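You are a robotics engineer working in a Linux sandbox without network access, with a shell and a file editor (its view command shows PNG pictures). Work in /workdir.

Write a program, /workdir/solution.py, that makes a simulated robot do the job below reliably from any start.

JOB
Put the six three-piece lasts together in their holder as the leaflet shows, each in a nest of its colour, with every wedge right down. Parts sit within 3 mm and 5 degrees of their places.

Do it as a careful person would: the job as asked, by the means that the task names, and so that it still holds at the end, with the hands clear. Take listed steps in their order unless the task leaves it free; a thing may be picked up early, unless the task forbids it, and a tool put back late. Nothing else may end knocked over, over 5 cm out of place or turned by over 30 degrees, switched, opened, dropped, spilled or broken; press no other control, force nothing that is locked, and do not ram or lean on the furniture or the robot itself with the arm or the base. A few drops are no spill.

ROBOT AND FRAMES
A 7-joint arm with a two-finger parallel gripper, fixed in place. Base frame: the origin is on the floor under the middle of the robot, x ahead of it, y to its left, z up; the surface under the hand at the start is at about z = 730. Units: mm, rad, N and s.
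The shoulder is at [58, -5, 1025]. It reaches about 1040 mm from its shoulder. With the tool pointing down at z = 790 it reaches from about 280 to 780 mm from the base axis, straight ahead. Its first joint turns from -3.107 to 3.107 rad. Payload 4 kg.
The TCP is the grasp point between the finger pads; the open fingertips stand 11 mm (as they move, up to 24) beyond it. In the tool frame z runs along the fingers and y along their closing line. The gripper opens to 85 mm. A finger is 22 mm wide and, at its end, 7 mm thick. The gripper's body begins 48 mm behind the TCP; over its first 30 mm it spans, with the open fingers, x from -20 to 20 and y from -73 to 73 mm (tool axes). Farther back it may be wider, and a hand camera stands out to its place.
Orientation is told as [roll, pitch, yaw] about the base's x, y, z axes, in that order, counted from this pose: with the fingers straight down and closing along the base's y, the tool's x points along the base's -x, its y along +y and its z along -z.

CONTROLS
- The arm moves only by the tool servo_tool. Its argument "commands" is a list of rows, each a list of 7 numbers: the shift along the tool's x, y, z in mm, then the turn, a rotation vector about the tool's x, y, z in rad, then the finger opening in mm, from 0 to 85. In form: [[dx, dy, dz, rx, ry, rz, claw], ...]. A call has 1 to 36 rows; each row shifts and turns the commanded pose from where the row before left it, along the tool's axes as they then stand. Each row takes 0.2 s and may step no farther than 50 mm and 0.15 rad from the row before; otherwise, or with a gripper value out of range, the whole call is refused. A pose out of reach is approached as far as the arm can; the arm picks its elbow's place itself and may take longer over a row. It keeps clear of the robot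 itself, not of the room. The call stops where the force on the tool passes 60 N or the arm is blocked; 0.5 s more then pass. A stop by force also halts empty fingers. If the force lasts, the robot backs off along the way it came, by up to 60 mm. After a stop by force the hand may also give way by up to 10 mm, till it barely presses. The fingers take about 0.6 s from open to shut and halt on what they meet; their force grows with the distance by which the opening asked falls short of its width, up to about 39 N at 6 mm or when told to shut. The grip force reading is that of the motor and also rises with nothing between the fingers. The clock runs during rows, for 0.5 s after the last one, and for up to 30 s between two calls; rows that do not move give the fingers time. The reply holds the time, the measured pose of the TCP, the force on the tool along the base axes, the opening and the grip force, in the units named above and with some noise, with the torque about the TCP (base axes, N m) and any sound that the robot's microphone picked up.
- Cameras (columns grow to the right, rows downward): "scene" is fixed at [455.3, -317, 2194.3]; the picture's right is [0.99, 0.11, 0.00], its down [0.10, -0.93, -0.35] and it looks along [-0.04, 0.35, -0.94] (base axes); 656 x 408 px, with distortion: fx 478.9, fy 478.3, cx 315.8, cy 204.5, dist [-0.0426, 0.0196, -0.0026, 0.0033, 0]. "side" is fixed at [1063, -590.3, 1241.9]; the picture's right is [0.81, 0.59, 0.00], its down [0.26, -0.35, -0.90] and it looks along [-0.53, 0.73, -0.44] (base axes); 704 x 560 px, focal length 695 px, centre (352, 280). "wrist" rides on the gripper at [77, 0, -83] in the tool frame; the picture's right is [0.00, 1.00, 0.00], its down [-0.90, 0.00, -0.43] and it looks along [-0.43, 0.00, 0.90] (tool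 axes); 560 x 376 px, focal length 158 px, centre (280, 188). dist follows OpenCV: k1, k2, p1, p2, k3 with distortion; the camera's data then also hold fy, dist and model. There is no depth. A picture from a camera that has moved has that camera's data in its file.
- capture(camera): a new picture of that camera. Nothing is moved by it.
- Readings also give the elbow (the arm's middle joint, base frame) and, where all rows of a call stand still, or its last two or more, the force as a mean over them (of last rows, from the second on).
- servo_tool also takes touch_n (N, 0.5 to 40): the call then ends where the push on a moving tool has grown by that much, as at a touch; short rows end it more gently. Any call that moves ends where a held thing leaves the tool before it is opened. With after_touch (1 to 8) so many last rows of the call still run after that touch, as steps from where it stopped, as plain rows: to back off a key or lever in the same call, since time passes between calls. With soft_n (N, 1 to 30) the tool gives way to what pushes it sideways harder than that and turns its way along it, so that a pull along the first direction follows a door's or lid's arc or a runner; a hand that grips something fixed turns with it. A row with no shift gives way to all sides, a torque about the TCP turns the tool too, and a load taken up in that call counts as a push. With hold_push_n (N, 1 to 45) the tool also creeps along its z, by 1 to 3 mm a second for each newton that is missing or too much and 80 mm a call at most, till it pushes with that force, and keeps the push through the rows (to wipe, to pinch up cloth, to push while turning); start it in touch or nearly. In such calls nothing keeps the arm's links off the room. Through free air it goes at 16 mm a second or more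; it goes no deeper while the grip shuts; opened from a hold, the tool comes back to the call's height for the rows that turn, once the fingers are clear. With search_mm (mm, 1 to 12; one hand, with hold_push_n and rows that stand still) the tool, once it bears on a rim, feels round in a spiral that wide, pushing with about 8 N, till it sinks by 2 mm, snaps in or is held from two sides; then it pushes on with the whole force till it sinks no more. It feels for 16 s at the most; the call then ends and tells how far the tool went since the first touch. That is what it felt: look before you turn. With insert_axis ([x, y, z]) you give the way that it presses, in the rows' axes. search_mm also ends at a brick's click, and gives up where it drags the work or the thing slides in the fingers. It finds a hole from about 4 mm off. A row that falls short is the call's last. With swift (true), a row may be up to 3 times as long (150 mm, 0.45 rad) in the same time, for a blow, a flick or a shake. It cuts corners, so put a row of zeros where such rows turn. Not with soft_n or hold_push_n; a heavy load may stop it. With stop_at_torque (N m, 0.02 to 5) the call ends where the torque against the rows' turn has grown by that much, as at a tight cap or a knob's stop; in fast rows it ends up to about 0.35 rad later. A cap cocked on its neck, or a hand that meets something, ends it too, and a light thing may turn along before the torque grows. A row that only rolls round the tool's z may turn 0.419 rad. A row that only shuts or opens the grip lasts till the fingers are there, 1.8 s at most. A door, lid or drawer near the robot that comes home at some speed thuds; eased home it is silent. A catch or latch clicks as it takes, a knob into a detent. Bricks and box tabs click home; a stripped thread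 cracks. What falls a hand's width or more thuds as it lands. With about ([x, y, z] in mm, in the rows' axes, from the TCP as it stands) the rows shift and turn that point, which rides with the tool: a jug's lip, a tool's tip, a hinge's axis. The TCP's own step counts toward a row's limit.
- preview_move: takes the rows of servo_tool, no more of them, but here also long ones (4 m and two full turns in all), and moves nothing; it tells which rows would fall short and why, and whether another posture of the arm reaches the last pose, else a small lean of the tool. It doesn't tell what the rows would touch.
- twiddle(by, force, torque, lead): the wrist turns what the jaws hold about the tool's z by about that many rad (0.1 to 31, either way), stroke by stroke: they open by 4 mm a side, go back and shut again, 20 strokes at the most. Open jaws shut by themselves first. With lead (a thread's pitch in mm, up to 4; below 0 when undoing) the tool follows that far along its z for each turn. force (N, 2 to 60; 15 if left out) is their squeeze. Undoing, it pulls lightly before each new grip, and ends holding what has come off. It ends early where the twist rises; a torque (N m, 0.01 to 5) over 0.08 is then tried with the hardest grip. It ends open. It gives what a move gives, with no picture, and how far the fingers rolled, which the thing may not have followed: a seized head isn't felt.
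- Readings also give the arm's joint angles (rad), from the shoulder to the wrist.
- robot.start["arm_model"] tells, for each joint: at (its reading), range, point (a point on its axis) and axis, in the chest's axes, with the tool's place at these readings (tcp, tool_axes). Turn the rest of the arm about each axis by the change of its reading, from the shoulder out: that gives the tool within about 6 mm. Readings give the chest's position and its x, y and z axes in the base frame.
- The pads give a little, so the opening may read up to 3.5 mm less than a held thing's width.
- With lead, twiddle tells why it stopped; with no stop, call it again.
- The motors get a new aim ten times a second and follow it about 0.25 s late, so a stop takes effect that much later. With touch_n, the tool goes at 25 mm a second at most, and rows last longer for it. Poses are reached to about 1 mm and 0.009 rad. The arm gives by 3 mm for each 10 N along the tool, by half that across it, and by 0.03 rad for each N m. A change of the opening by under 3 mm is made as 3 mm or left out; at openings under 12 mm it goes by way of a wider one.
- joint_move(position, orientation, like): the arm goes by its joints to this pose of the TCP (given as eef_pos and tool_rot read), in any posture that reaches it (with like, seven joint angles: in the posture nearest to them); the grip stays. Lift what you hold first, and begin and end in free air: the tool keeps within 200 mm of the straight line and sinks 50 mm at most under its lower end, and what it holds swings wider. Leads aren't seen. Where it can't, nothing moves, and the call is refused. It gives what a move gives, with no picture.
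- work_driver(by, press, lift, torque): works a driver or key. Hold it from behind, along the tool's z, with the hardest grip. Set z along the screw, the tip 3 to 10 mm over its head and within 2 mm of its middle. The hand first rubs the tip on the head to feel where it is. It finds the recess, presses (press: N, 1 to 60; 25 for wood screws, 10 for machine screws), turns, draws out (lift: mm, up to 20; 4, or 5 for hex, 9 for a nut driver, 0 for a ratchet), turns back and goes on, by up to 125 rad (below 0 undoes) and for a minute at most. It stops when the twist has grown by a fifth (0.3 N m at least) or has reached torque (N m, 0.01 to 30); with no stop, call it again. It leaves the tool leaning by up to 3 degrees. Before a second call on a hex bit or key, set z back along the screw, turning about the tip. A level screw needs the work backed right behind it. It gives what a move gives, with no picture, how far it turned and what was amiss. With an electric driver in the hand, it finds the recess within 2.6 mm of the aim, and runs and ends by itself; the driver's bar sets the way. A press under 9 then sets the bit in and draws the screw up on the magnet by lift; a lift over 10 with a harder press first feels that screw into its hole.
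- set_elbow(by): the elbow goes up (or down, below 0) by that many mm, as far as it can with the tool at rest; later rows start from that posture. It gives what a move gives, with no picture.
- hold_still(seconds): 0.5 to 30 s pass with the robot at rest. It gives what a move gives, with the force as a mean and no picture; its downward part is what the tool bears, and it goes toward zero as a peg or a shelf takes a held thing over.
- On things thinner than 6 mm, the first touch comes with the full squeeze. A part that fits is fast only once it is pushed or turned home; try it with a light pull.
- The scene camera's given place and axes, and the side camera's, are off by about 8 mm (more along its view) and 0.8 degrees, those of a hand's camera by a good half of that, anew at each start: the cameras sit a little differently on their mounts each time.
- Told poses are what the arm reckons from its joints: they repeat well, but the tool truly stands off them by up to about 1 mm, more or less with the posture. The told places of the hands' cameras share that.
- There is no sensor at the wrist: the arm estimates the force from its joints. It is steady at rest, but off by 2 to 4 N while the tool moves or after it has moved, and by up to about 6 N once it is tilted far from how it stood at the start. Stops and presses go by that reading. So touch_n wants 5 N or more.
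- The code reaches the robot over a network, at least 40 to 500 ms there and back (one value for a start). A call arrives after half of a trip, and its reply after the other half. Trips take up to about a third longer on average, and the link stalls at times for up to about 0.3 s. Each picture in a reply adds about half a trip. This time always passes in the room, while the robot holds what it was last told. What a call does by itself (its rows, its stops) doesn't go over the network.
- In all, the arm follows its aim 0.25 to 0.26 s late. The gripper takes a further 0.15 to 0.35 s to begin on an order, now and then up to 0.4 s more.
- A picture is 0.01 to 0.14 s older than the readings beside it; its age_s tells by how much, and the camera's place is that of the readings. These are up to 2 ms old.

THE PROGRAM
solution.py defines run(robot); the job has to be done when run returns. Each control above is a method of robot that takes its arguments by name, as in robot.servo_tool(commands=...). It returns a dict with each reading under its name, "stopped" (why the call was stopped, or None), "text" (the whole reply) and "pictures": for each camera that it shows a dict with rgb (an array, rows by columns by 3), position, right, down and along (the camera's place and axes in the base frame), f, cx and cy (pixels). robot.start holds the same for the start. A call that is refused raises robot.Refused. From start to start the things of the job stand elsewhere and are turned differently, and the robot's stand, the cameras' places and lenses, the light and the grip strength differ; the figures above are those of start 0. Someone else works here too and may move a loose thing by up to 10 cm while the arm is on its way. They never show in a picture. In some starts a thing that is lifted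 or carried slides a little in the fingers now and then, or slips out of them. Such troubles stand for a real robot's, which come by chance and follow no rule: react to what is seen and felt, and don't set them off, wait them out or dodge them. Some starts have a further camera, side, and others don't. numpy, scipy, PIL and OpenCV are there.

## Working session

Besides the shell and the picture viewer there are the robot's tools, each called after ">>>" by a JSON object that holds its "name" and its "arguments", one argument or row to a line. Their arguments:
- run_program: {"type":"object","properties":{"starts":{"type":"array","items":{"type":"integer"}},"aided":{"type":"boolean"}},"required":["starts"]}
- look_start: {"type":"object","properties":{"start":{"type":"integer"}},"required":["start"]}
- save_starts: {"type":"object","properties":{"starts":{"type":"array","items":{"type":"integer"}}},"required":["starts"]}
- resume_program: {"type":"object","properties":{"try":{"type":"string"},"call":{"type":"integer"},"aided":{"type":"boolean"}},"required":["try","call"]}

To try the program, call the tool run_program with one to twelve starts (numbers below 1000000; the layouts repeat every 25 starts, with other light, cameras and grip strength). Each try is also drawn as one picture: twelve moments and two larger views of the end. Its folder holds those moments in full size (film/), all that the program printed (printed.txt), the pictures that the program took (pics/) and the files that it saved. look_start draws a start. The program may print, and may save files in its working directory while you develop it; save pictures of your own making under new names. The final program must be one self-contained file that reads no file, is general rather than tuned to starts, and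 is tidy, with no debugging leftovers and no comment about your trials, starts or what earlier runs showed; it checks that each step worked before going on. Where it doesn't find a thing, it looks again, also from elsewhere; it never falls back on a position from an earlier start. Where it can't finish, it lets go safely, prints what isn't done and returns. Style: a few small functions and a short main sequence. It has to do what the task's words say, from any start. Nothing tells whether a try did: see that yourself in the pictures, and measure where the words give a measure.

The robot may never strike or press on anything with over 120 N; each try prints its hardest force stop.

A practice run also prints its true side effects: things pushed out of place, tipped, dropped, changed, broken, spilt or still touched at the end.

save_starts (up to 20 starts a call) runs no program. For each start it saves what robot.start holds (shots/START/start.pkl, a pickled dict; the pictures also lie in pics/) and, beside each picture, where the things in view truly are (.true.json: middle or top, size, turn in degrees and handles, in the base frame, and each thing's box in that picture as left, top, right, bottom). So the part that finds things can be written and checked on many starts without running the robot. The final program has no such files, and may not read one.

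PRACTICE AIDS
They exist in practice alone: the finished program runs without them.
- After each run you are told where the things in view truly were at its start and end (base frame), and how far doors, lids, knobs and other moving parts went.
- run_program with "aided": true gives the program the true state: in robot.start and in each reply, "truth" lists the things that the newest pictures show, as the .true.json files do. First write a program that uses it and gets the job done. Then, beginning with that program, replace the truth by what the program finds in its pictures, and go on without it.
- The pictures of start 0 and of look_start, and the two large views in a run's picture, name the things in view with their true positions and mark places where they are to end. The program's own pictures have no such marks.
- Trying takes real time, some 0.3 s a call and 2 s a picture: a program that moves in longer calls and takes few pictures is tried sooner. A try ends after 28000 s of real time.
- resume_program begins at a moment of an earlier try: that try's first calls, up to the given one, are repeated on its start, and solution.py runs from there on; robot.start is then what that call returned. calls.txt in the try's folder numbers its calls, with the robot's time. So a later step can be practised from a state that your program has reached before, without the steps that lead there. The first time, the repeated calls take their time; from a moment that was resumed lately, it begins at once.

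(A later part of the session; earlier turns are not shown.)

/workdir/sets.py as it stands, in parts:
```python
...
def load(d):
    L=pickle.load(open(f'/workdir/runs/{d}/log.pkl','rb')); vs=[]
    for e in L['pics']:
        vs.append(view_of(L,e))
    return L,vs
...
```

```bash
cd /workdir && cat src/60_bench.py src/70_hands.py src/80_main.py
```

```text
# ---------------------------------------------------------------- keeping track of the bench

# Each is a place along the holder, a roll of the hand and its lean to the side.
CALIBRATION_VIEWS = ((-120, 90, 0), (-120, 0, 30), (0, 0, 30), (0, 0, -30), (120, 0, -30), (120, -90, 0))


def trust(mm, degrees):
    """Weights for a pose that is known to within so much, along and about all axes or each one."""
    return np.diag(np.r_[np.ones(3) / mm, np.full(3, 57.3) / degrees])


class Bench:
    """What is known of the holder and the pieces, and the looks that keep it up to date."""

    def __init__(self, arm):
        self.arm, self.holder, self.pieces = arm, np.eye(4), []
        self.fillings = Counter()  # how often a piece of each kind was set into each nest
        self.failures = Counter()  # how many moves with each shape went wrong since one was last set in

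    def look_at(self, spots, distance=190, roll=0, side=0):
        views = []
        for tool in (viewpoint(spot, distance, roll, side) for spot in spots):
            if tool is not None:
                self.arm.travel(tool)
                views.append(self.arm.look())
        return views

    def calibrate(self, views, holder, reaches):
        """Learns from the rims where the holder stands and how the hand camera truly sits. Gives the match."""
        weights = np.diag([0, 0, 8, 4e3, 4e3, 0, 1, 1, 0.6, 400, 400, 400])
        self.holder, change, match = fit_holder(views, holder, [], reaches, weights)
        self.arm.mount = self.arm.mount @ change
        return match

    def find_holder(self):
        """Finds the holder, and gives the pictures taken of it."""
        for spot in [None] + [turn("z", azimuth) @ [600, 0, HOLDER_Z] for azimuth in (0, 45, -45)]:
            self.arm.mount = np.eye(4)
            views = [self.arm.look()] if spot is None else self.look_at([spot], 400)
            score, holder = spot_holder(views[0])
            views = self.look_at([holder[:3, 3]], 280) if score > 0.04 else []
            if not views:
                continue
            holder = spot_holder(views[0])[1]
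            for along, roll, side in CALIBRATION_VIEWS:
                views += self.look_at([carry(holder, np.array([along, -10.0, 0]))], 190, roll, side)
            if self.calibrate(views, holder, (18, 18, 14, 14, 10, 10, 7, 7, 5, 3, 2, 1.5, 1.5)) > 0.55:
                return views
        raise Trouble("the holder was not found")

    def others(self, piece):
        return [other for other in self.pieces if other is not piece]

    def forget(self, piece):
        self.pieces = self.others(piece)

    def planner(self, piece):
        return Planner(self.holder, piece, self.others(piece), self.failures[piece.shape])

    def sight(self, piece, views, reach, weights, pose=None):
        """The piece as the pictures show it, looked for within a reach (mm) of its pose or another."""
        guess = piece if pose is None else Piece(piece.shape, pose)
        reaches = np.r_[np.geomspace(reach, 1.5, reach + 1), 1.5]
        return refine(guess, views, self.holder, self.others(piece), reaches, weights)

    def anchor(self, view):
        """Moves a view's camera and tool to where the rims show them to be."""
        seen = fit_holder([view], self.holder, self.pieces, (3, 2, 1.5, 1.5), trust(0.7, 0.2))[0]
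        view.camera, view.tool = (self.holder @ inv(seen) @ pose for pose in (view.camera, view.tool))
        return view

    def take_stock(self, views):
        """Follows the known pieces in fresh pictures, drops those that are gone, and adds new ones."""
        views, wedges = [self.anchor(view) for view in views], [self.wedge_in(nest) for nest in range(6)]
        wedged = self.wedged_pieces()
        for piece in self.pieces:
            showing = good_views(views, piece.middle)
            if len(showing) >= 3 and piece not in wedges:
                weights = trust((3, 3, 0.5), (0.5, 0.5, 5)) if piece in wedged else trust(3, 3)
                seen = self.sight(piece, showing, 4, weights, wedged.get(piece))
                NOTE("lost", piece.shape.name, seen.match, piece.middle) if seen.match < 0.43 else 0
                piece.pose, piece.match = seen.pose, seen.match
                if seen.match < (0.3 if piece in wedged else 0.43):
                    self.forget(piece)
        self.pieces += find_pieces(views, self.holder, self.pieces)
        for nest in range(6):
            self.seek_wedge(views, nest)

    def seek_wedge(self, views, nest):
        """Looks afresh for a wedge between a toe and a heel, where only its height is open."""
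        shape, place, known = shape_for("wedge", nest), nest_pose(self.holder, nest), self.wedge_in(nest)
        missing = shape in FULL_SET - self.counts() and self.occupant("heel", nest) and not self.blockers("wedge", nest)
        showing = good_views(views, carry(place, UP * 50))
        if len(showing) >= 3 and (known or missing):
            self.forget(known)
            guesses = (Piece(shape, raised(place, height)) for height in range(0, 50, 6))
            weights = trust((3, 3, 5), (0.4, 0.4, 2))
            best = max((self.sight(guess, showing, 4, weights) for guess in guesses), key=match_of)
            NOTE("seek", nest, best.match, best.pose[2, 3] - place[2, 3])
            if best.match > (0.3 if self.fillings["wedge", nest] else 0.42):
                self.pieces.append(best)

    def inspect(self, spot):
        """Takes stock of what stands round a spot."""
        axes = turn("z", bearing(spot) + 25 * (self.failures.total() % 3 - 1))
        offsets = np.array([(60, 80, 0), (-30, 90, 0), (-30, -90, 0), (60, -80, 0)])
        self.take_stock(self.look_at(np.r_[spot[:2], HOLDER_Z] + offsets @ axes.T))

    def survey(self, shift=0, of_holder=None):
        """Takes stock of the whole bench, with a closer look at whatever is in doubt.
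        Together with pictures of the empty holder, the new ones make the calibration finer."""
        along = np.linspace(540, -540, 9) + shift
        spots = [(u, v, 0) for k, v in enumerate((50, -90, -230)) for u in along[::(-1) ** k]]
        views = self.look_at(carry(self.holder, np.array(spots)))
        if of_holder:
            self.calibrate(of_holder + views, self.holder, (4, 3, 3, 2, 2, 1.5, 1.5))
        self.take_stock(views)
        surplus = self.counts() - FULL_SET
        for piece in [piece for piece in self.loose() if piece.match < 0.55 or piece.shape in surplus]:
            if piece in self.pieces:
                self.forget(piece)
                self.inspect(piece.middle)

    def review(self):
        """Takes stock of the holder."""
        spots = [(u, v, 0) for k, v in enumerate((70, -50)) for u in np.linspace(-260, 260, 5)[::(-1) ** k]]
        self.take_stock(self.look_at(carry(self.holder, np.array(spots))))

    def counts(self):
        return Counter(piece.shape for piece in self.pieces)

    def fitting(self, kind, nest):
        return [piece for piece in self.pieces if piece.shape is shape_for(kind, nest)]

    def stranger(self, view, spot):
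        """Whether the picture shows paint near a spot that no known piece or rim accounts for."""
        known = view.hand | view.cover([piece.outer for piece in self.pieces], 5)
        near = view.cover([np.r_[spot[:2], HOLDER_Z] + turn("z", np.arange(0, 360, 30)[:, None])[:, :, 0] * 100])
        on_bench = view.cover([carry(self.holder, corners((-570, -280, -24), (570, 130, -24)))])
        paint = (view.paint.max(0) > 0.6) & near & on_bench & ~known
        size = int(12 * view.f / (view.camera[2, 3] - HOLDER_Z))
        return cv2.erode(paint.astype("u1"), np.ones((size, size), "u1"), borderValue=0).sum() > 20

    def offset(self, piece, nest):
        return piece.middle - carry(nest_pose(self.holder, nest), piece.shape.middle)

    def misfit(self, piece, nest):
        """How far a piece is from its place in a nest, as a share of the 3 mm and 5 degrees allowed."""
        place = nest_pose(self.holder, nest)
        if piece is self.wedge_in(nest):
            return (piece.pose - place)[2, 3] / 3
        return max(norm(self.offset(piece, nest)) / 3, degrees_between(piece.pose, place) / 5)

    def strays(self, allowed):
        """The pieces, with their nests, that stand so many mm off their places, seen from above.
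        A turn counts by how far it moves a point 52 mm out."""
        def off(piece, nest):
            return max(norm(self.offset(piece, nest)[:2]), 52 * abs(piece.pose[:, 0] @ self.holder[:, 1]))

        return [(piece, nest) for kind, nest in product(KINDS, range(6))
                if (piece := self.occupant(kind, nest, 3)) and off(piece, nest) > allowed]

    def mates(self, nest):
        """The toe and the heel that stand in a nest, however well."""
        return [piece for kind in KINDS[:2] if (piece := self.occupant(kind, nest, 3))]

    def wedge_in(self, nest):
        """The wedge that stands in a nest, right down or not."""
        place = nest_pose(self.holder, nest)
        return next((piece for piece in self.fitting("wedge", nest) if piece.pose[2, 2] > 0.99
                     and norm((piece.pose - place)[:2, 3]) < 5 and piece.pose[2, 3] < place[2, 3] + 48), None)

    def wedged(self, nest):
        return self.wedge_in(nest) is not None or self.fillings["wedge", nest] > 0

    def wedged_pieces(self):
        """The toes and heels that stand beside a wedge, with their places."""
        nests = filter(self.wedged, range(6))
        return {piece: nest_pose(self.holder, nest) for nest in nests for piece in self.mates(nest)}

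    def occupant(self, kind, nest, slack=None):
        """The piece that sits in a place. One that was set in repeatedly may use up more of what is
        allowed, and one beside a wedge is not to be taken out again."""
        if slack is None:
            slack = 3 if kind != "wedge" and self.wedged(nest) else min(0.65 + 0.1 * self.fillings[kind, nest], 0.95)
        return next((piece for piece in self.fitting(kind, nest) if self.misfit(piece, nest) < slack), None)

    def vacancies(self, kinds):
        return [place for place in product(kinds, range(6)) if self.occupant(*place) is None]

    def loose(self):
        seated = [self.occupant(*place) for place in product(KINDS, range(6))]
        return [piece for piece in self.pieces if piece not in seated]

    def blockers(self, kind, nest):
        """The pieces on a nest, but for its own toe and heel where they are not what is to be set in."""
        mates = [mate for mate in self.mates(nest) if mate.shape.kind != kind]
        local = inv(self.holder @ frame(((nest - 2.5) * PITCH, 0, 0)))
        return [piece for piece in self.pieces if piece not in mates
                and (np.abs(carry(local, piece.outer)[:, :2]) < (45, 75)).all(1).any()]


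# ---------------------------------------------------------------- moving a piece

class Move:
    """Takes one piece by a grasp and sets it down at a target, checking each step."""

    def __init__(self, bench, piece, grasp, target, nest=None):
        self.bench, self.arm, self.piece, self.grasp = bench, bench.arm, piece, grasp
        self.origin, self.target, self.nest = piece.pose, target, nest
        self.held = None  # the piece's pose in the tool's frame
        self.drift = np.eye(4)  # the motion from what the rims show to what the arm reckons
        self.wary = bench.failures[piece.shape] < 3  # if looking again does not clear things up, the hand feels its way

    def run(self):
        NOTE(">>", self.piece.shape.name, "nest", self.nest, self.piece.middle, "lean", lean_of(self.origin @ self.grasp.tool), lean_of(self.target @ self.grasp.tool), self.target[:2, 3], "up", self.origin[2, 2], self.target[2, 2], "c", self.grasp.cost)
        try:
            self.take()
            if self.nest is not None and self.piece.shape.kind == "wedge":
                self.push_home(self.target if self.piece is self.bench.wedge_in(self.nest) else self.let_in())
                self.let_go()
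            else:
                self.set_down()
                self.let_go()
                self.confirm()
            if self.nest is not None:
                self.bench.fillings[self.piece.shape.kind, self.nest] += 1
                self.bench.failures[self.piece.shape] = 0
        except (Trouble, self.arm.robot.Refused) as trouble:
            print(f"The {self.piece.shape.name} was not moved as planned: {trouble}.")
            NOTE("!!", str(trouble))
            self.bench.failures[self.piece.shape] += 1
            self.recover()

    def take(self):
        arm, piece, grasp = self.arm, self.piece, self.grasp
        tool, arm.claw = piece.pose @ grasp.tool, grasp.opening
        rise = piece.outer[:, 2].max() + 22 - lowest(tool, grasp.opening)
        if not arm.travel(backed_off(tool, rise)):
            raise Trouble("the way to it was blocked")
        view = arm.look()
        seen = self.bench.sight(piece, [view], 4, trust(0.8, 0.5))
        NOTE("pre", seen.match, seen.middle - piece.middle, degrees_between(seen.pose, piece.pose), self.bench.stranger(view, piece.middle))
        doubtful = seen.match < 0.4 or self.bench.stranger(view, piece.middle)
        if seen.match < 0.25 or norm(seen.middle - piece.middle) > 4 or (self.wary and doubtful):
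            raise Trouble("things are not where they were")
        self.origin, tool = seen.pose, seen.pose @ grasp.tool
        arm.move(backed_off(tool, rise - 8))
        if not arm.move(tool, 10, touch_n=12):
            raise Trouble("the fingers met something")
        arm.grip(0)
        self.held = inv(arm.tool) @ seen.pose
        self.held[1, 3] = inv(grasp.tool)[1, 3]
        NOTE("grip", arm.width, grasp.width, arm.force)
        if not -8 < arm.width - grasp.width < 4:
            self.let_go()
            raise Trouble("the grip missed")

    def check_grip(self):
        if self.arm.width < 0.6 * self.grasp.width:
            raise Trouble("it slipped")

    def check_hold(self, view):
        """Finds how the piece now sits in the fingers."""
        self.check_grip()
        guess = Piece(self.piece.shape, view.tool @ self.held)
        seen = self.bench.sight(self.piece, [view], 6, trust(1.5, 2), guess.pose)
        NOTE("hold", seen.match, (seen.middle - guess.middle) @ view.tool[:3, :3], Rotation.from_matrix(inv(view.tool)[:3, :3] @ seen.pose[:3, :3] @ self.held[:3, :3].T).as_rotvec(degrees=True), self.arm.width)
        if seen.match < 0.6:
            poses = (view.tool @ frame((x, 0, z), turn("y", angle)) @ self.held
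                     for x, z, angle in product((-7, 0, 7), (0, 7, 14), (-24, -12, 0, 12, 24)))
            slid = max((self.bench.sight(self.piece, [view], 6, trust(3, 4), pose) for pose in poses), key=match_of)
            NOTE("slid", slid.match, (slid.middle - guess.middle) @ view.tool[:3, :3], degrees_between(slid.pose, guess.pose))
            seen = slid if slid.match > seen.match + 0.07 else seen
        if seen.match < 0.45:
            raise Trouble("it sits askew in the fingers")
        self.held, self.piece.pose = inv(view.tool) @ seen.pose, seen.pose

    def tool_for(self, pose, height=0):
        return self.drift @ raised(pose, height) @ inv(self.held)

    def carry_to(self, pose, height):
        """Carries the piece to a height over a pose, and takes a look there."""
        arrived = self.arm.travel(self.tool_for(pose, height), carry(self.held, self.piece.shape.outer))
        self.piece.pose = self.arm.tool @ self.held
        self.check_grip()
        if not arrived:
            raise Trouble("the way was blocked")
        return self.arm.look()

    def bring(self, height):
        """Brings the piece to a height over its target."""
        self.arm.move(raised(self.arm.aim, 35), 12)
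        self.check_hold(self.arm.look())
        view = self.carry_to(self.target, CLEAR_Z - self.target[2, 3])
        self.check_hold(view)
        if self.wary and self.bench.stranger(view, self.target[:3, 3]):
            raise Trouble("something is in its way")
        view = self.carry_to(self.target, height) if self.target[2, 3] + height < CLEAR_Z else view
        told = view.tool
        self.check_hold(self.bench.anchor(view))
        NOTE("anchor", (told @ inv(view.tool) @ self.target)[:3, 3] - self.target[:3, 3], degrees_between(told, view.tool))
        self.drift = told @ inv(view.tool)

    def lower(self, pose, height, step, **options):
        """Lowers the piece toward a height over a pose. Gives the height that it has reached."""
        self.arm.move(self.tool_for(pose, height), step, **options)
        self.piece.pose = inv(self.drift) @ self.arm.tool @ self.held
        NOTE("low", height, (inv(pose) @ self.piece.pose)[:3, 3], (inv(self.target) @ self.piece.pose)[:2, 3], degrees_between(pose, self.piece.pose), bool(self.arm.stopped), self.arm.force)
        self.check_grip()
        return self.piece.pose[2, 3] - pose[2, 3]

    def set_down(self):
        """Sets a toe a little ahead and a heel a little back, so that the wedge binds only when it is nearly down.
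        Beside a wedge, they are only slid into place."""
        seat = self.target @ frame((0, 0.9 if self.piece.shape.kind == "toe" else -0.5, 0))
        if self.piece in self.bench.wedged_pieces():
            self.lower(seat, 0, 0.5)
        else:
            self.bring(22)
            self.arm.move(self.tool_for(seat, 7), 8)
            self.lower(seat, -3, 1.2, touch_n=6)
        self.piece.pose = self.target

    def let_in(self):
        """Lets the wedge's tongues into the grooves of the toe and the heel. Gives the pose at which it is home."""
        top = HEIGHT * SIZES[self.piece.shape.colour]
        toe, heel = self.bench.mates(self.nest)
        between = glide(toe.pose, heel.pose, 2)[0]
        home = frame((*between[:2, 3], self.target[2, 3]), turn("z", bearing(between[:, 0])))
        self.bring(top + 14)
        self.arm.move(self.tool_for(home, top + 4), 6)
        if self.lower(home, top - 16, 1.5, touch_n=10) > top - 6:
            self.arm.move(self.tool_for(home, top + 14), 4)
            raise Trouble("it missed the grooves")
        return home

    def push_home(self, home):
        """Pushes the wedge, which fits snugly, harder and harder till it is down and sinks no more.
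        What the arm gives way sideways is made up for. Easing off, it draws the wedge to the middle of the nest."""
        aim, height = home, (self.piece.pose - home)[2, 3]
        for goal in np.r_[np.arange(height - 8, 0, -8), np.arange(-4, -50, -4)]:
            before, height = height, self.lower(aim, goal, 4)
            aim = frame((self.tool_for(home) - self.arm.tool)[:3, 3] * [0.7, 0.7, 0]) @ aim
            if (goal < -10 and height < 2 and before - height < 0.5) or self.arm.force[2] > 42:
                break
        self.lower(self.target @ frame((0, 0.5, 0)), height - 0.5, 5)
        self.piece.pose = raised(self.target, height * (height > 1))

    def let_go(self):
        self.held, opening = None, max(self.grasp.opening, self.arm.width + 8)
        self.arm.grip(min(self.arm.width + 14, opening) if standing(self.origin) else opening)
        self.arm.move(backed_off(self.arm.aim, 55), 15)

    def confirm(self):
        """Checks that the piece stands where it was set down. One that was turned over is looked for afresh."""
        if not standing(self.origin):
            self.bench.forget(self.piece)
            self.bench.inspect(self.piece.middle)
            return
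        view = self.bench.anchor(self.arm.look())
        seen = self.bench.sight(self.piece, [view], 3, trust((2, 2, 0.3), (0.5, 0.5, 3)))
        NOTE("conf", seen.match, (seen.middle - self.piece.middle) @ self.target[:3, :3], degrees_between(seen.pose, self.piece.pose))
        if seen.match < 0.4:
            raise Trouble("it is not seen where it was set down")
        self.piece.pose = seen.pose

    def recover(self):
        """Puts back what is still held, which may now hang lower, and takes stock wherever the piece may be."""
        spots, again = [self.piece.middle], self.bench.failures[self.piece.shape] % 2 == 0
        if self.held is not None and self.arm.width > 5:
            back, load = self.tool_for(self.origin, -5), carry(self.held, self.piece.shape.outer)
            if norm((back - self.arm.aim)[:2, 3]) > 5:
                self.arm.travel(raised(back, 60), np.r_[load, load + [0, 0, 45]])
            self.arm.move(back, 2, touch_n=6)
            self.piece.pose = self.arm.tool @ self.held
            spots.insert(0, self.piece.middle)
            self.let_go()
        elif self.held is not None or (again and self.piece not in self.bench.wedged_pieces()):
            self.bench.forget(self.piece)
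        for spot in spots:
            self.bench.inspect(spot)


# ---------------------------------------------------------------- the job

def next_move(bench, kinds):
    """The best move toward filling the next places: straight in, by way of a free spot, or making room."""
    vacancies, loose = bench.vacancies(kinds), bench.loose()
    kind = vacancies[0][0]
    blockers = {nest: bench.blockers(kind, nest) for nest in range(6) if (kind, nest) in vacancies}
    wanted = [(piece, nest) for nest in blockers for piece in bench.fitting(kind, nest) if piece in loose]
    ready = [(piece, nest) for piece, nest in wanted if set(blockers[nest]) <= {piece}]
    ways = [(*way, piece, nest) for piece, nest in ready if (way := bench.planner(piece).into_nest(piece.pose, nest))]
    if ways:
        _, grasp, piece, nest = min(ways, key=lambda way: way[0] + 2 * bench.failures[way[2].shape])
        return Move(bench, piece, grasp, nest_pose(bench.holder, nest), nest)
    neighbours = sorted(((norm(other.middle - piece.middle), other) for piece, _ in ready for other in loose
                         if other is not piece), key=lambda pair: pair[0])
    in_the_way = sorted(sum(blockers.values(), []), key=lambda piece: -piece.outer[:, 2].max())
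    in_the_way += [other for distance, other in neighbours if distance < 140]
    for piece, nest in ready + [(piece, None) for piece in dict.fromkeys(in_the_way)]:
        way = bench.planner(piece).via_free_spot(nest)
        if way:
            return Move(bench, piece, *way)
    return None


def fill(bench, kinds):
    """Moves pieces till a look over the holder shows all those of some kinds in their places."""
    searches = 0
    for _ in range(45):
        if not bench.vacancies(kinds):
            bench.review()
            NOTE("review", [(p.match, bench.misfit(p, n)) for k, n in product(kinds, range(6)) for p in [bench.occupant(k, n, 5)] if p])
            if not bench.vacancies(kinds):
                return
        move = None if FULL_SET - bench.counts() and searches == 0 else next_move(bench, kinds)
        if move:
            move.run()
        elif searches < 4:
            searches += 1
            bench.survey(shift=35 * (-1) ** searches)
        else:
            raise Trouble("a piece cannot be found or taken")
    raise Trouble("too many moves have failed")


def true_up(bench):
    """Slides back the pieces that the wedging has pushed nearly as far as is allowed."""
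    for allowed in (2.2, 2.5, 2.8):
        strays = bench.strays(allowed)
        if not strays:
            return
        for piece, nest in strays:
            way = piece in bench.pieces and bench.planner(piece).into_nest(piece.pose, nest)
            NOTE("stray", piece.shape.name, nest, bench.offset(piece, nest) @ bench.holder[:3, :3], bool(way))
            if way:
                Move(bench, piece, way[1], nest_pose(bench.holder, nest), nest).run()
        fill(bench, KINDS)
    if bench.strays(3):
        raise Trouble("a piece stays off its place")


def run(robot):
    bench = Bench(Arm(robot))
    try:
        bench.arm.unwind()
        bench.survey(of_holder=bench.find_holder())
        for count in (1, 2, 3):
            fill(bench, KINDS[:count])
        true_up(bench)
        print("All six lasts are in their nests.")
    except (Trouble, robot.Refused) as trouble:
        places = bench.vacancies(KINDS) + [(piece.shape.kind, nest) for piece, nest in bench.strays(3)]
        undone = [f"{shape_for(kind, nest).name} in nest {nest + 1}" for kind, nest in dict.fromkeys(places)]
        print(f"Stopped, as {trouble}. Not done: {', '.join(undone)}.")
    bench.arm.travel(within_reach(raised(bench.arm.aim, 80)))
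```

```bash
cd /workdir && cut -c1-170 runs/041_start323/calls.txt | sed -n 300,382p | paste - - - ; ls runs/041_start323/pics | grep png | tr '\n' ' ' | cut -c1-3000; ls runs/041_start323/film; ls *.py; cat build.py src/05_dev.py
```

```text
300 581.2 s servo_tool	301 581.6 s capture	302 583.6 s servo_tool
303 584.0 s capture	304 586.1 s servo_tool	305 586.4 s capture
306 588.6 s servo_tool	307 589.0 s capture	308 591.1 s servo_tool
309 591.5 s capture	310 598.9 s servo_tool	311 599.3 s capture
312 600.6 s servo_tool	313 603.8 s servo_tool	314 605.7 s servo_tool
315 607.2 s servo_tool	316 607.6 s capture	317 609.5 s servo_tool
318 611.9 s hold_still	319 615.0 s servo_tool	320 615.3 s capture
321 618.0 s servo_tool	322 618.4 s capture	323 621.5 s servo_tool
324 621.9 s capture	325 624.6 s servo_tool	326 624.9 s capture
327 631.8 s servo_tool	328 632.2 s capture	329 635.1 s servo_tool
330 635.5 s capture	331 638.4 s servo_tool	332 638.8 s capture
333 641.7 s servo_tool	334 642.1 s capture	335 645.0 s servo_tool
336 645.4 s capture	337 648.3 s servo_tool	338 648.7 s capture
339 651.6 s servo_tool	340 652.0 s capture	341 654.9 s servo_tool
342 655.2 s capture	343 658.1 s servo_tool	344 658.5 s capture
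345 661.5 s servo_tool	346 661.9 s capture	347 664.8 s servo_tool
348 665.2 s capture	349 668.1 s servo_tool	350 668.5 s capture
351 671.4 s servo_tool	352 671.8 s capture	353 674.6 s servo_tool
354 675.0 s capture	355 677.9 s servo_tool	356 678.3 s capture
357 681.2 s servo_tool	358 681.5 s capture	359 684.4 s servo_tool
360 684.8 s capture	361 687.7 s servo_tool	362 688.1 s capture
363 691.0 s servo_tool	364 691.4 s capture	365 694.2 s servo_tool
366 694.6 s capture	367 697.5 s servo_tool	368 697.9 s capture
369 700.8 s servo_tool	370 701.2 s capture	371 704.0 s servo_tool
372 704.4 s capture	373 707.3 s servo_tool	374 707.7 s capture
375 710.6 s servo_tool	376 711.0 s capture	377 713.9 s servo_tool
378 714.3 s capture	379 717.2 s servo_tool	380 717.6 s capture
381 730.5 s servo_tool	382 730.9 s capture	
000_scene.png 000_side.png 000_wrist.png 004_wrist.png 007_wrist.png 010_wrist.png 013_wrist.png 015_wrist.png 018_wrist.png 020_wrist.png 023_wrist.png 026_wrist.png 028_wrist.png 031_wrist.png 033_wrist.png 036_wrist.png 038_wrist.png 041_wrist.png 043_wrist.png 045_wrist.png 048_wrist.png 050_wrist.png 053_wrist.png 055_wrist.png 057_wrist.png 060_wrist.png 062_wrist.png 065_wrist.png 067_wrist.png 070_wrist.png 072_wrist.png 075_wrist.png 077_wrist.png 079_wrist.png 082_wrist.png 084_wrist.png 087_wrist.png 089_wrist.png 092_wrist.png 098_wrist.png 100_wrist.png 105_wrist.png 107_wrist.png 110_wrist.png 112_wrist.png 114_wrist.png 120_wrist.png 122_wrist.png 125_wrist.png 130_wrist.png 133_wrist.png 135_wrist.png 137_wrist.png 139_wrist.png 141_wrist.png 144_wrist.png 150_wrist.png 153_wrist.png 155_wrist.png 157_wrist.png 160_wrist.png 162_wrist.png 167_wrist.png 170_wrist.png 172_wrist.png 177_wrist.png 180_wrist.png 185_wrist.png 187_wrist.png 190_wrist.png 195_wrist.png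 198_wrist.png 203_wrist.png 207_wrist.png 209_wrist.png 214_wrist.png 218_wrist.png 223_wrist.png 225_wrist.png 227_wrist.png 233_wrist.png 235_wrist.png 241_wrist.png 245_wrist.png 248_wrist.png 250_wrist.png 252_wrist.png 254_wrist.png 259_wrist.png 262_wrist.png 264_wrist.png 269_wrist.png 272_wrist.png 277_wrist.png 279_wrist.png 281_wrist.png 287_wrist.png 289_wrist.png 291_wrist.png 293_wrist.png 295_wrist.png 297_wrist.png 299_wrist.png 305_wrist.png 307_wrist.png 309_wrist.png 314_wrist.png 316_wrist.png 322_wrist.png 324_wrist.png 326_wrist.png 331_wrist.png 333_wrist.png 335_wrist.png 337_wrist.png 339_wrist.png 342_wrist.png 344_wrist.png 346_wrist.png 348_wrist.png 350_wrist.png 352_wrist.png 354_wrist.png 360_wrist.png 364_wrist.png 366_wrist.png 368_wrist.png 370_wrist.png 372_wrist.png 374_wrist.png 376_wrist.png 379_wrist.png 381_wrist.png 383_wrist.png 385_wrist.png 387_wrist.png 389_wrist.png 391_wrist.png 393_wrist.png 395_wrist.png 397_wrist.png 399_wrist.png 402_wrist.png 404_wrist.png 406_wrist.png 408_wrist.png 410_wrist.png 412_wrist.png 414_wrist.png 416_wrist.png 418_wrist.png 420_wrist.png 422_wrist.png 425_wrist.png 427_wrist.png 429_wrist.png 434_wrist.png 436_wrist.png 438_wrist.png 444_wrist.png 446_wrist.png 448_wrist.png 450_wrist.png 452_wrist.png 454_wrist.png 459_wrist.png 461_wrist.png 463_wrist.png 469_wrist.png 471_wrist.png 476_wrist.png 478_wrist.png 480_wrist.png 485_wrist.png 487_wrist.png 493_wrist.png 495_wrist.png 497_wrist.png 502_wrist.png 505_wrist.png 510_wrist.png 514_wrist.png 516_wrist.png 521_wrist.png 523_wrist.png 528_wrist.png 530_wrist.png 533_wrist.png 539_wrist.png 541_wrist.png 543_wrist.png 545_wrist.png 547_wrist.png 552_wrist.png 554_wrist.png 556_wrist.png 562_wrist.png 564_wrist.png 566_wrist.png 568_wrist.png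 570_wrist.png 572_wrist.png 574_wrist.png 576_wrist.png 578_wrist.png 580_wrist.png 582_wrist.png 584_wrist.png 586_wrist.png 588_wrist.png 590_wrist.png 592_wrist.png 594_wrist.png 596_wrist.png 599_w
00_0s.png
01_42s.png
02_75s.png
03_110s.png
04_194s.png
05_280s.png
06_439s.png
07_607s.png
08_793s.png
09_929s.png
10_1085s.png
11_1224s.png
ba.py
build.py
core.py
crops.py
dev.py
dev2.py
e1.py
e10.py
e11.py
e12.py
e13.py
e14.py
e15.py
e16.py
e2.py
e3.py
e4.py
e5.py
e6.py
e7.py
e8.py
e9.py
ed.py
exp.py
final.py
final_037.py
fit_heel.py
fit_heel2.py
fit_rim.py
fit_toe.py
fit_toe2.py
fit_wedge.py
fitshape.py
geo.py
mont.py
o1.py
o2.py
o3.py
sets.py
solution.py
stats.py
t1.py
t2.py
t_a.py
t_area.py
t_cal.py
t_case.py
t_conf.py
t_drop.py
t_end.py
t_eq.py
t_f2.py
t_find.py
t_grips.py
t_holder.py
t_light.py
t_low.py
t_m.py
t_ov.py
t_pix.py
t_pix2.py
t_pix3.py
t_plan.py
t_rel.py
t_replay.py
t_rev.py
t_rev2.py
t_s.py
t_seat.py
t_tr.py
t_u.py
t_v.py
t_w.py
t_w2.py
t_w3.py
t_w4.py
t_y2.py
t_yaw.py
xc.py
xd.py
xw.py
xw1.py
import glob,sys,re
parts=[open(f).read().strip('\n') for f in sorted(glob.glob('/workdir/src/*.py'))]
open('/workdir/core.py','w').write('\n\n\n'.join(parts)+'\n')
t='\n\n\n'.join(p for p in parts if 'def NOTE' not in p)+'\n'
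t=''.join(l for l in t.splitlines(True) if not l.lstrip().startswith('NOTE('))
assert 'NOTE' not in t and 'STAMP' not in t
open('/workdir/final.py','w').write(t)
if 'sol' in sys.argv: open('/workdir/solution.py','w').write(t)

GREEN, YELLOW, BLUE = range(3)
STAMP = lambda: ''
def NOTE(*a):
    def f(x):
        if isinstance(x, (list, tuple)): return '(' + ' '.join(map(f, x)) + ')'
        if isinstance(x, np.ndarray): return '[' + ' '.join('%.1f' % v for v in x.ravel()) + ']'
        return '%.2f' % x if isinstance(x, (float, np.floating)) else str(x)[:60]
    print(STAMP(), *map(f, a), file=open('notes.txt', 'a'))
```

```bash
cd /workdir && python3 - <<'E'
import cv2,json,numpy as np,glob
d='runs/041_start323/pics/'
ns=[354,360,364,366,368,370,372,374,376,379,381,383]
ims=[]
for n in ns:
    im=cv2.imread(d+f'{n:03d}_wrist.png'); j=json.load(open(d+f'{n:03d}_wrist.json'))
    cv2.putText(im,str(n),(4,24),0,.8,(255,0,255),2); ims.append(im)
    print(n,{k:j[k] for k in j if k in('position','along','time')})
cv2.imwrite('v/a.png',np.vstack([np.hstack(ims[i:i+3]) for i in range(0,len(ims),3)]))
E
cat t_replay.py; cat t_drop.py | head -50
```

```text
354 {'position': [342.0, 319.6, 919.1], 'along': [-0.4086, -0.1362, -0.9025]}
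360 {'position': [342.2, 319.8, 889.7], 'along': [-0.41, -0.1362, -0.9019]}
364 {'position': [283.8, 393.7, 945.2], 'along': [-0.2141, -0.3732, -0.9027]}
366 {'position': [212.5, 337.1, 945.2], 'along': [-0.1758, -0.3913, -0.9033]}
368 {'position': [341.0, 208.1, 945.3], 'along': [-0.3435, -0.256, -0.9035]}
370 {'position': [398.1, 278.0, 944.6], 'along': [-0.3346, -0.2752, -0.9012]}
372 {'position': [919.6, -12.7, 960.8], 'along': [-0.0994, 0.0073, -0.9951]}
374 {'position': [857.0, 79.3, 950.1], 'along': [-0.2708, -0.025, -0.9623]}
376 {'position': [793.5, 178.6, 944.3], 'along': [-0.4203, -0.105, -0.9013]}
379 {'position': [697.4, 274.3, 945.0], 'along': [-0.3956, -0.1696, -0.9026]}
381 {'position': [600.5, 371.2, 945.9], 'along': [-0.3544, -0.243, -0.903]}
383 {'position': [504.2, 467.3, 945.4], 'along': [-0.2973, -0.3091, -0.9033]}
from sets import *
import json,sys,resource,faulthandler,core
faulthandler.dump_traceback_later(200,exit=True)
def pics_of(d):
    out=[]
    for f in sorted(glob.glob(f'/workdir/runs/{d}/pics/*wrist*.json')):
        if 'true' in f: continue
        j=json.load(open(f)); j['rgb']=cv2.imread(f[:-5]+'.png')[...,::-1]; out.append(j)
    return out
P=pics_of(sys.argv[1]); print(len(P),[k for k in P[0]])
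class A:
    mount=np.eye(4); k=len(P)-36
    def travel(s,t): pass
    def look(s):
        s.k+=1; v=View(P[s.k],s.mount); v.tool,v.claw=v.told@inv(CAMERA),85; return v
C=Shape.contour; Z=[]
def cz(s,l,f): Z.append(carry(l,s.points)[:,2].min()); return C(s,l,f)
Shape.contour=cz
b=Bench(A()); t=time.time()
def rep(x): print(x,'%.0fs'%(time.time()-t),resource.getrusage(0).ru_maxrss//1000,'MB',flush=True)
vs=b.find_holder(); rep('holder')
b.survey(of_holder=vs); rep('survey'); print([(p.shape.name,round(p.match,2)) for p in b.pieces])
m=next_move(b,KINDS[:1]); rep(m and m.piece.shape.name)
print(len(Z),np.sort(Z)[:10])
from t_plan import *
rng=np.random.default_rng(int(sys.argv[1]))
def settle(sh,d):
    P=sh.outer-sh.middle
    for s in np.geomspace(.03,.002,400):
        p=P[(P@d).argmax()]; d=unit(d-s*unit(p-d*(p@d)))
    return d
def settled(sh,pose):
    d=settle(sh,-pose[2,:3]); m=carry(pose,sh.middle); fl=carry(pose,sh.outer)[:,2].min()
    P=nudge(np.r_[0,0,0,swing(pose[:3,:3]@d,-UP)],m)@pose
    return P
for it in range(int(sys.argv[2])):
    s=rng.integers(25); b=bench_truth(s); kind=KINDS[it%3] if len(sys.argv)<4 else sys.argv[3]
    for k in KINDS[:KINDS.index(kind)]:
        for n in range(6):
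            p=next((p for p in b.loose() if p.shape is shape_for(k,n)),None)
            if p: p.pose=nest_pose(b.holder,n)
            else: b.pieces.append(Piece(shape_for(k,n),nest_pose(b.holder,n)))
    p=rng.choice([p for p in b.loose() if p.shape.kind==kind]); nest=[n for n in range(6) if shape_for(kind,n) is p.shape][0]
    down=-UP
    while down[2]<-.9: down=settle(p.shape,unit(rng.normal(size=3)))
    for _ in range(200):
        l=np.array([rng.uniform(-420,420),rng.uniform(-240,-100) if kind=='wedge' else rng.uniform(-240,70),0]); l[2]=floor_z(l)
        P=frame(carry(b.holder,l),turn('z',rng.uniform(0,360)))@p.shape.resting(down); p.pose=P
        if floor_z(l,40)==floor_z(l,-40) and l[2]<0 and norm(P[:2,3])<850 and Planner(b.holder,p,b.others(p)).others.query(p.outer)[0].min()>3: break
    out=f'{s} {p.shape.name} {down} r{norm(p.middle[:2]):.0f}:'; t=time.time(); ok=False
    for step in range(4):
        pl=Planner(b.holder,p,[q for q in b.others(p)])
        if pl.into_nest(p.pose,nest): ok=True; break
        w=pl.via_free_spot(nest)
        if not w:
            near=[q for q in b.loose() if q is not p and norm(q.middle-p.middle)<140]
            if not near: break
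            out+=f' clear{len(near)}'; b.pieces=[q for q in b.pieces if q not in near]; continue
        fl=755+floor_z(carry(inv(b.holder),carry(w[1],p.shape.middle))); gap=carry(w[1],p.shape.outer)[:,2].min()-fl
        out+=f' {lean_of(p.pose@w[0].tool):.0f}>{lean_of(w[1]@w[0].tool):.0f} w{w[0].width:.0f} c{w[0].cost:.0f} up{w[1][2,2]:.1f} g{gap:.0f};'
        p.pose=settled(p.shape,w[1]); p.pose=raised(p.pose,fl-p.outer[:,2].min())
    print('ok  ' if ok else 'FAIL',out,f'{time.time()-t:.0f}s',flush=True)
```

View /workdir/v/a.png

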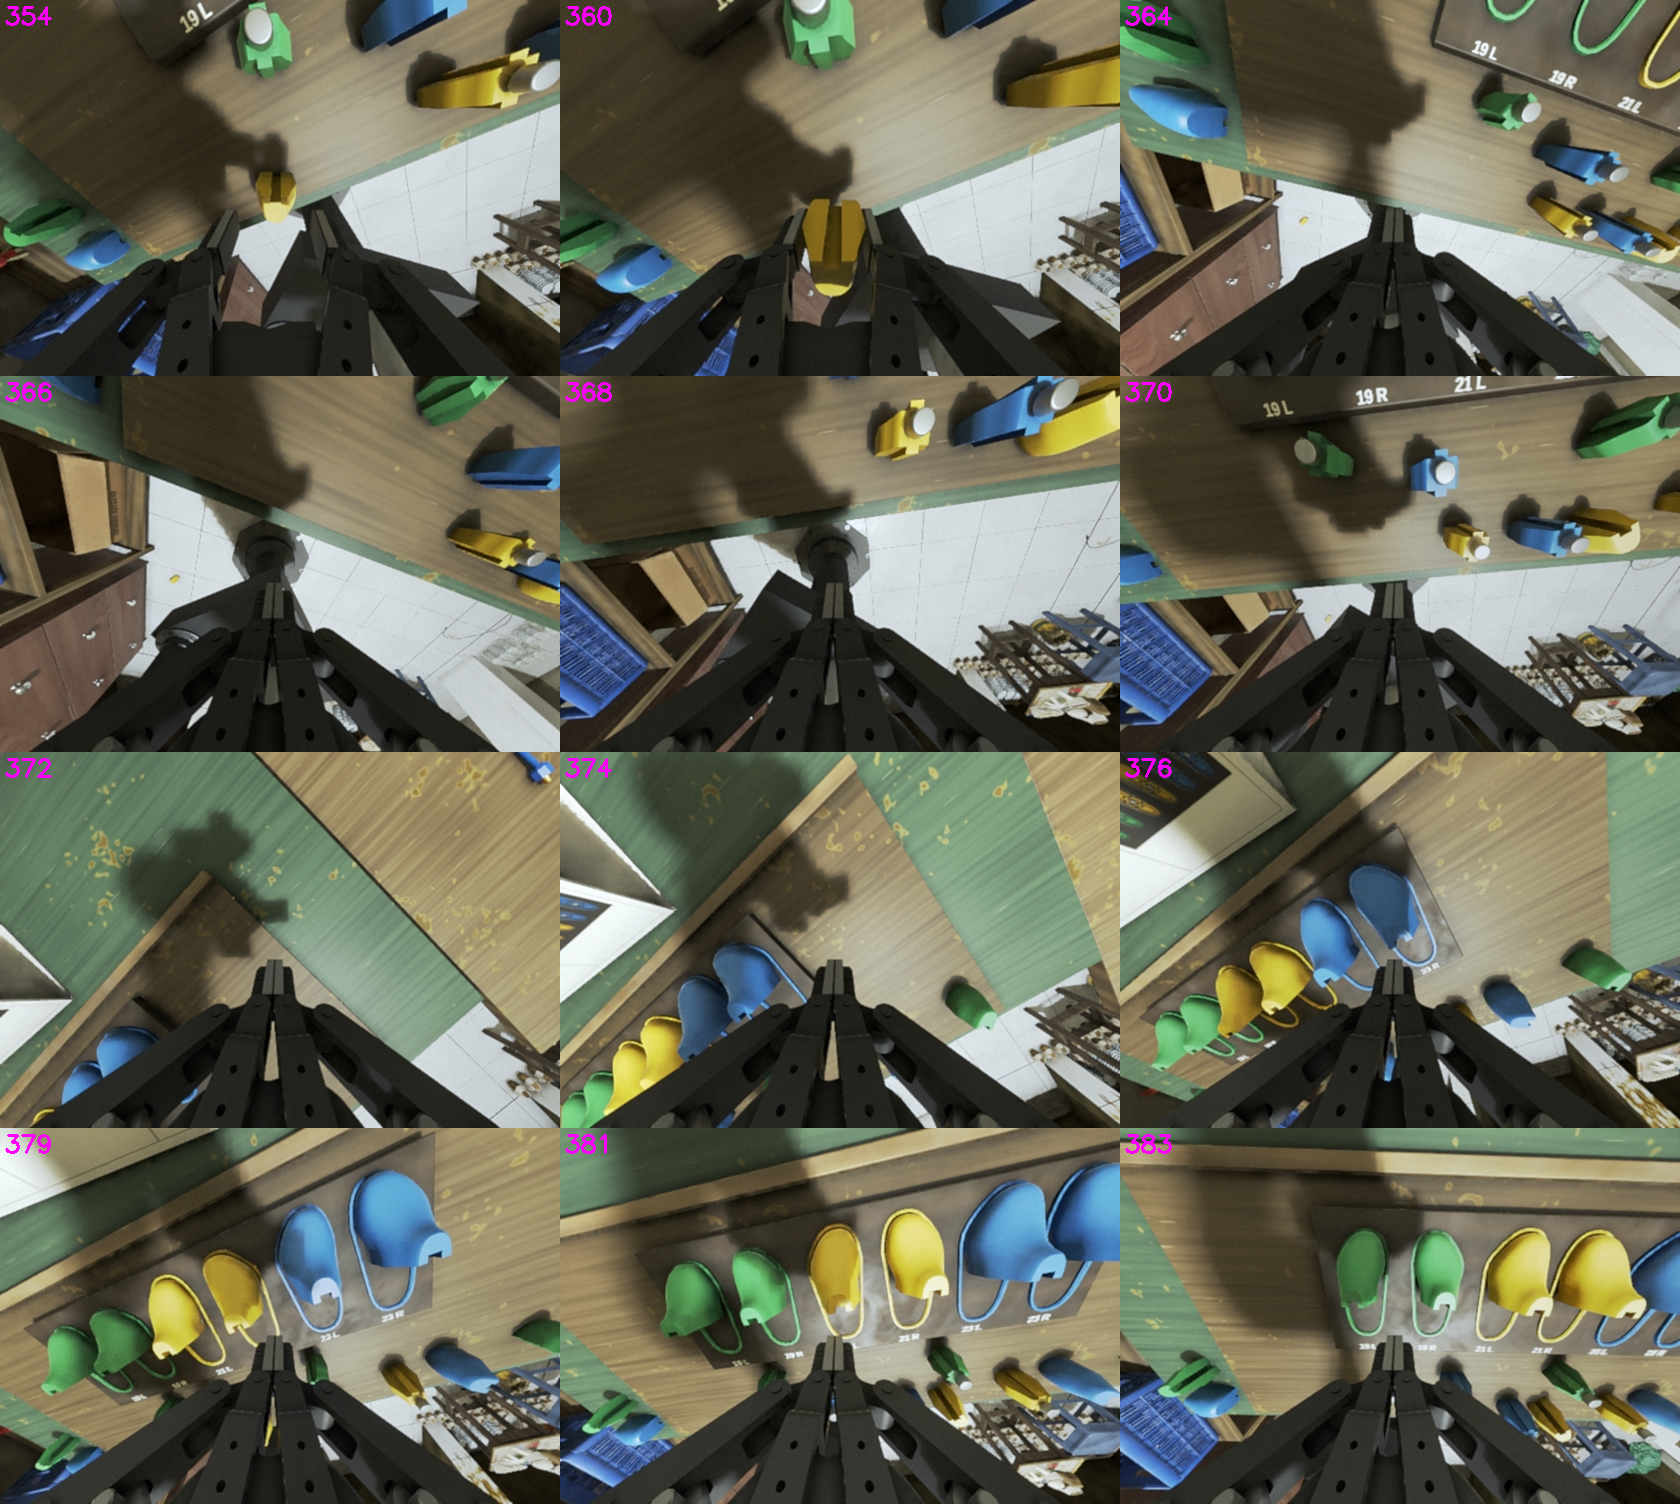

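```bash
cd /workdir && cat src/20_holder.py; cat t_plan.py sets.py | head -70; grep -l "it slipped" runs/*/printed.txt | wc -l; cat runs/*/printed.txt | grep -c "it slipped"; grep -l "it slipped" runs/*/notes.txt | tr '\n' ' '
```

```text
# ---------------------------------------------------------------- the holder
# Its frame lies in the middle of the plate's top, with x along the row and y toward the toes.

HOLDER_Z, PITCH, RIM_Z, RIM_RADIUS = 755.0, 83.15, 2.3, 2.3
RIM = np.array([  # the middle line of the largest right nest's rim
    (0, -70.8), (6.6, -70.5), (12.3, -67.3), (17.2, -62.4), (21.3, -53.8), (23.5, -42.8), (28.1, 0.5),
    (31.2, 31.8), (29, 37.3), (24.5, 46.3), (16.4, 56.9), (9.5, 63.5), (4.8, 67.1), (-1.2, 69),
    (-6.4, 69.6), (-12.1, 69.4), (-17.3, 67.8), (-22.1, 64.6), (-25.8, 59.6), (-28.7, 53), (-30.2, 45.4),
    (-31.3, 31.8), (-28.1, 0.5), (-23.5, -42.8), (-21.3, -53.8), (-17.2, -62.4), (-12.3, -67.3), (-6.6, -70.5)])


@cache
def rim_line(nest):
    """Points and tangents along a rim, in the holder's frame. Nests 0, 2 and 4 are for left feet."""
    size = SIZES[nest // 2]
    outward = unit(np.roll(RIM, -1, 0) - np.roll(RIM, 1, 0))[:, ::-1] * [1, -1]
    line = (RIM * size + outward * 2.75 * (1 - size)) * [1 if nest % 2 else -1, 1]
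    line = np.c_[line + [(nest - 2.5) * PITCH, 0], np.full(len(line), RIM_Z)]
    steps = np.roll(line, -1, 0) - line
    which, share = subdivide(np.maximum(1, norm(steps, axis=1) // 4).astype(int))
    return line[which] + steps[which] * share[:, None], unit(steps)[which]


@cache
def rim_points(colour):
    return cKDTree(np.vstack([rim_line(nest)[0] for nest in (2 * colour, 2 * colour + 1)]))


def nest_pose(holder, nest):
    return holder @ frame(((nest - 2.5) * PITCH, -16.45 * SIZES[nest // 2], 0))


SLABS = np.array([  # low and high corners of the bench, the board, its lip and the plate
    ((-900, -600, -60), (900, 600, -25)), ((-441, -263, -60), (443, 123, -16)),
    ((-441, 109, -60), (443, 123, -4)), ((-258, -88, -60), (258, 88, 0))])


def floor_z(points, margin=0):
    """The height of what lies under points or within a margin of them, all in the holder's frame."""
    flat = points[..., None, :2]
    within = ((flat > SLABS[:, 0, :2] - margin) & (flat < SLABS[:, 1, :2] + margin)).all(-1)
    return np.where(within, SLABS[:, 1, 2], -60).max(-1)


def spot_holder(view):
    """The rough pose at which the coloured rims match a picture best, and how well they do."""
    cell, low = 4.0, np.array([-400.0, -1100.0])
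    x, y = np.meshgrid(np.arange(400) * cell + low[0], np.arange(550) * cell + low[1])
    pixels = view.project(np.dstack([x, y, np.full_like(x, HOLDER_Z)])).astype("f4")
    lines = cv2.morphologyEx(tints_of(view.rgb), cv2.MORPH_TOPHAT, np.ones((5, 5), "u1"))
    lines = cv2.remap(np.minimum(lines, 0.3), pixels, None, cv2.INTER_LINEAR)
    lines = cv2.GaussianBlur(lines, (0, 0), 1.0) - cv2.GaussianBlur(lines, (0, 0), 4.0)
    best = (0.0, frame(UP * HOLDER_Z))
    for angle in range(0, 360, 3):
        stencil = np.zeros((135, 135, 3), "f4")
        for nest in range(6):
            i, j = np.round(rim_line(nest)[0] @ turn("z", angle)[:2].T / cell + 67).astype(int).T
            stencil[j, i, nest // 2] = 1
        match = cv2.matchTemplate(lines, stencil, cv2.TM_CCORR) / stencil.sum()
        _, score, _, at = cv2.minMaxLoc(match)
        if score > best[0]:
            best = (score, frame((*(low + (np.array(at) + 67) * cell), HOLDER_Z), turn("z", angle)))
    return best

from sets import *
import sys,json
def bench_of(d):
    b=Bench(None); b.holder=log(d)['holder']; b.pieces=pieces_from(log(d)['known']); b.fillings.update(product(KINDS,range(6))); return b
def bench_truth(s):
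    T={}
    for f in glob.glob(f'/workdir/shots/{s}/pics/*.true.json'):
        j=json.load(open(f)); j=j if isinstance(j,list) else j.get('things',j)
        for t in j: T[tuple(np.round(t['centre']))]=t
    b=Bench(None); H=pickle.load(open('/workdir/rough.pkl','rb'))[s,'wrist'][1].copy(); H[2,3]=755; b.holder=H
    b.pieces=[Piece(sh,P,.8) for sh,P,t in truth_parts([t for t in T.values() if t['tilt']<30])]
    return b
def play(b,verbose=True):
    n=parks=0; leans=[]; t0=time.time()
    for sh,c in (FULL_SET-b.counts()).items():
        for k,nest in [pl for pl in product(KINDS,range(6)) if shape_for(*pl) is sh][:c]: b.pieces.append(Piece(sh,nest_pose(b.holder,nest))) if k!='wedge' else None
    for n in range(60):
        if not b.vacancies(KINDS): break
        t=time.time(); m=next_move(b,KINDS)
        if m is None: break
        a,z=m.piece.pose@m.grasp.tool,m.target@m.grasp.tool; parks+=m.nest is None; leans.append(max(lean_of(a),lean_of(z)))
        if verbose: print(f'{m.piece.shape.name:17s} r{norm(m.piece.middle[:2]):.0f} up{m.piece.pose[2,2]:.2f}>{m.target[2,2]:.2f} nest {m.nest} lean {lean_of(a):.0f}>{lean_of(z):.0f} w{m.grasp.width:.0f} c{m.grasp.cost:.1f} q7 {posture(a)[6]:.1f}>{posture(z)[6]:.1f} {time.time()-t:.1f}s')
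        m.piece.pose=m.target
    return n,parks,round(max(leans,default=0)),b.vacancies(KINDS),[p.shape.name for p in b.loose()],round(time.time()-t0)
if __name__=='__main__':
    for d in sys.argv[1:]:
        print(d,play(bench_of(d)) if d[0]=='0' and len(d)>1 else play(bench_truth(int(d)),False),flush=True)
from dev2 import *
import glob
def load(d):
    L=pickle.load(open(f'/workdir/runs/{d}/log.pkl','rb')); vs=[]
    for e in L['pics']:
        vs.append(view_of(L,e))
    return L,vs
def view_of(L,e):
    if isinstance(e,int): e=L['pics'][e]
    p=e['pic']
    if p['rgb'].ndim<3: p=dict(p,rgb=cv2.imdecode(p['rgb'],1))
    v=View(p,L['mount']); v.tool=v.told@inv(CAMERA); v.claw=e['width']; v.truth=e['truth']; v.known=pieces_from(e.get('known',[])); return v
def pieces_from(known): return [Piece(shape_of(n.split(' ',1)[1],COLOURS.index(n.split()[0])),T,.8) for n,T in known]
def log(d): return pickle.load(open(glob.glob(f'/workdir/runs/{d}*/log.pkl')[0],'rb'))
def show(ims,cols,out='/workdir/v/a.png',scale=1):
    ims=[np.clip(i,0,255).astype('u1') for i in ims]
    if scale!=1: ims=[cv2.resize(i,None,fx=scale,fy=scale,interpolation=cv2.INTER_AREA if scale<1 else cv2.INTER_CUBIC) for i in ims]
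    while len(ims)%cols: ims.append(ims[0]*0)
    cv2.imwrite(out,np.vstack([np.hstack(ims[i:i+cols]) for i in range(0,len(ims),cols)])[...,::-1])
def truth_parts(truth):
    out=[]
    for t in truth:
        nm=t['name'].replace('last ',''); h=t['size'][2]-(14 if nm=='wedge' else 0); col=0 if h<53.5 else 1 if h<57 else 2
        sh=shape_of(nm,col); c=(sh.points.min(0)+sh.points.max(0))/2; R=turn('z',t['yaw'])
        out.append((sh,frame(np.array(t['centre'])-R@c,R),t))
    return out
def silhouette(v,sh,pose):
    m=np.zeros(v.rgb.shape[:2],'u1'); loc=carry(inv(v.camera)@pose,sh.points)
    if loc[:,2].min()<20: return m
    px=np.round(v.pixels(loc)*16).astype('i4')
    for f in sh.faces[sh.faces.max(1)<sh.painted]: cv2.fillConvexPoly(m,px[f],1,shift=4)
    return m
def overlay(v,pieces,holder=None,n=420,span=None,at=None):
    pts=[]
    for p in pieces:
        l,nr,o,w=p.shape.contour(inv(v.camera)@p.pose,v.f*2); pts+=[(u,(255,0,0) if k else (255,255,0)) for u,k in zip(v.pixels(l),o)]
    uv=np.array([u for u,c in pts]); c=(uv.min(0)+uv.max(0))/2 if at is None else np.array(at); s=n/(span or np.ptp(uv,axis=0).max()+24)
    if holder is not None:
        for k in range(6): pts+=[(u,(255,0,255)) for u in v.pixels(rim_contour(v,holder,k)[0])]
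    im=cv2.warpAffine(255*(v.rgb/255)**.75,np.array([[s,0,n/2-s*c[0]],[0,s,n/2-s*c[1]]]),(n,n),flags=cv2.INTER_CUBIC)
    for u,col in pts: cv2.circle(im,tuple(np.round((u-c)*s+n/2).astype(int).tolist()),1,col,-1)
    return im
32
73
runs/018_start0/notes.txt runs/018_start18/notes.txt runs/019_start18/notes.txt runs/019_start28/notes.txt runs/019_start31/notes.txt runs/019_start37/notes.txt runs/021_start36/notes.txt runs/021_start42/notes.txt runs/022_start45/notes.txt runs/023_start35/notes.txt runs/023_start49/notes.txt runs/026_start50/notes.txt runs/026_start51/notes.txt runs/026_start52/notes.txt runs/026_start53/notes.txt runs/026_start56/notes.txt runs/027_start57/notes.txt runs/027_start62/notes.txt runs/027_start64/notes.txt runs/030_start67/notes.txt runs/030_start70/notes.txt runs/030_start71/notes.txt runs/036_start73/notes.txt 
```

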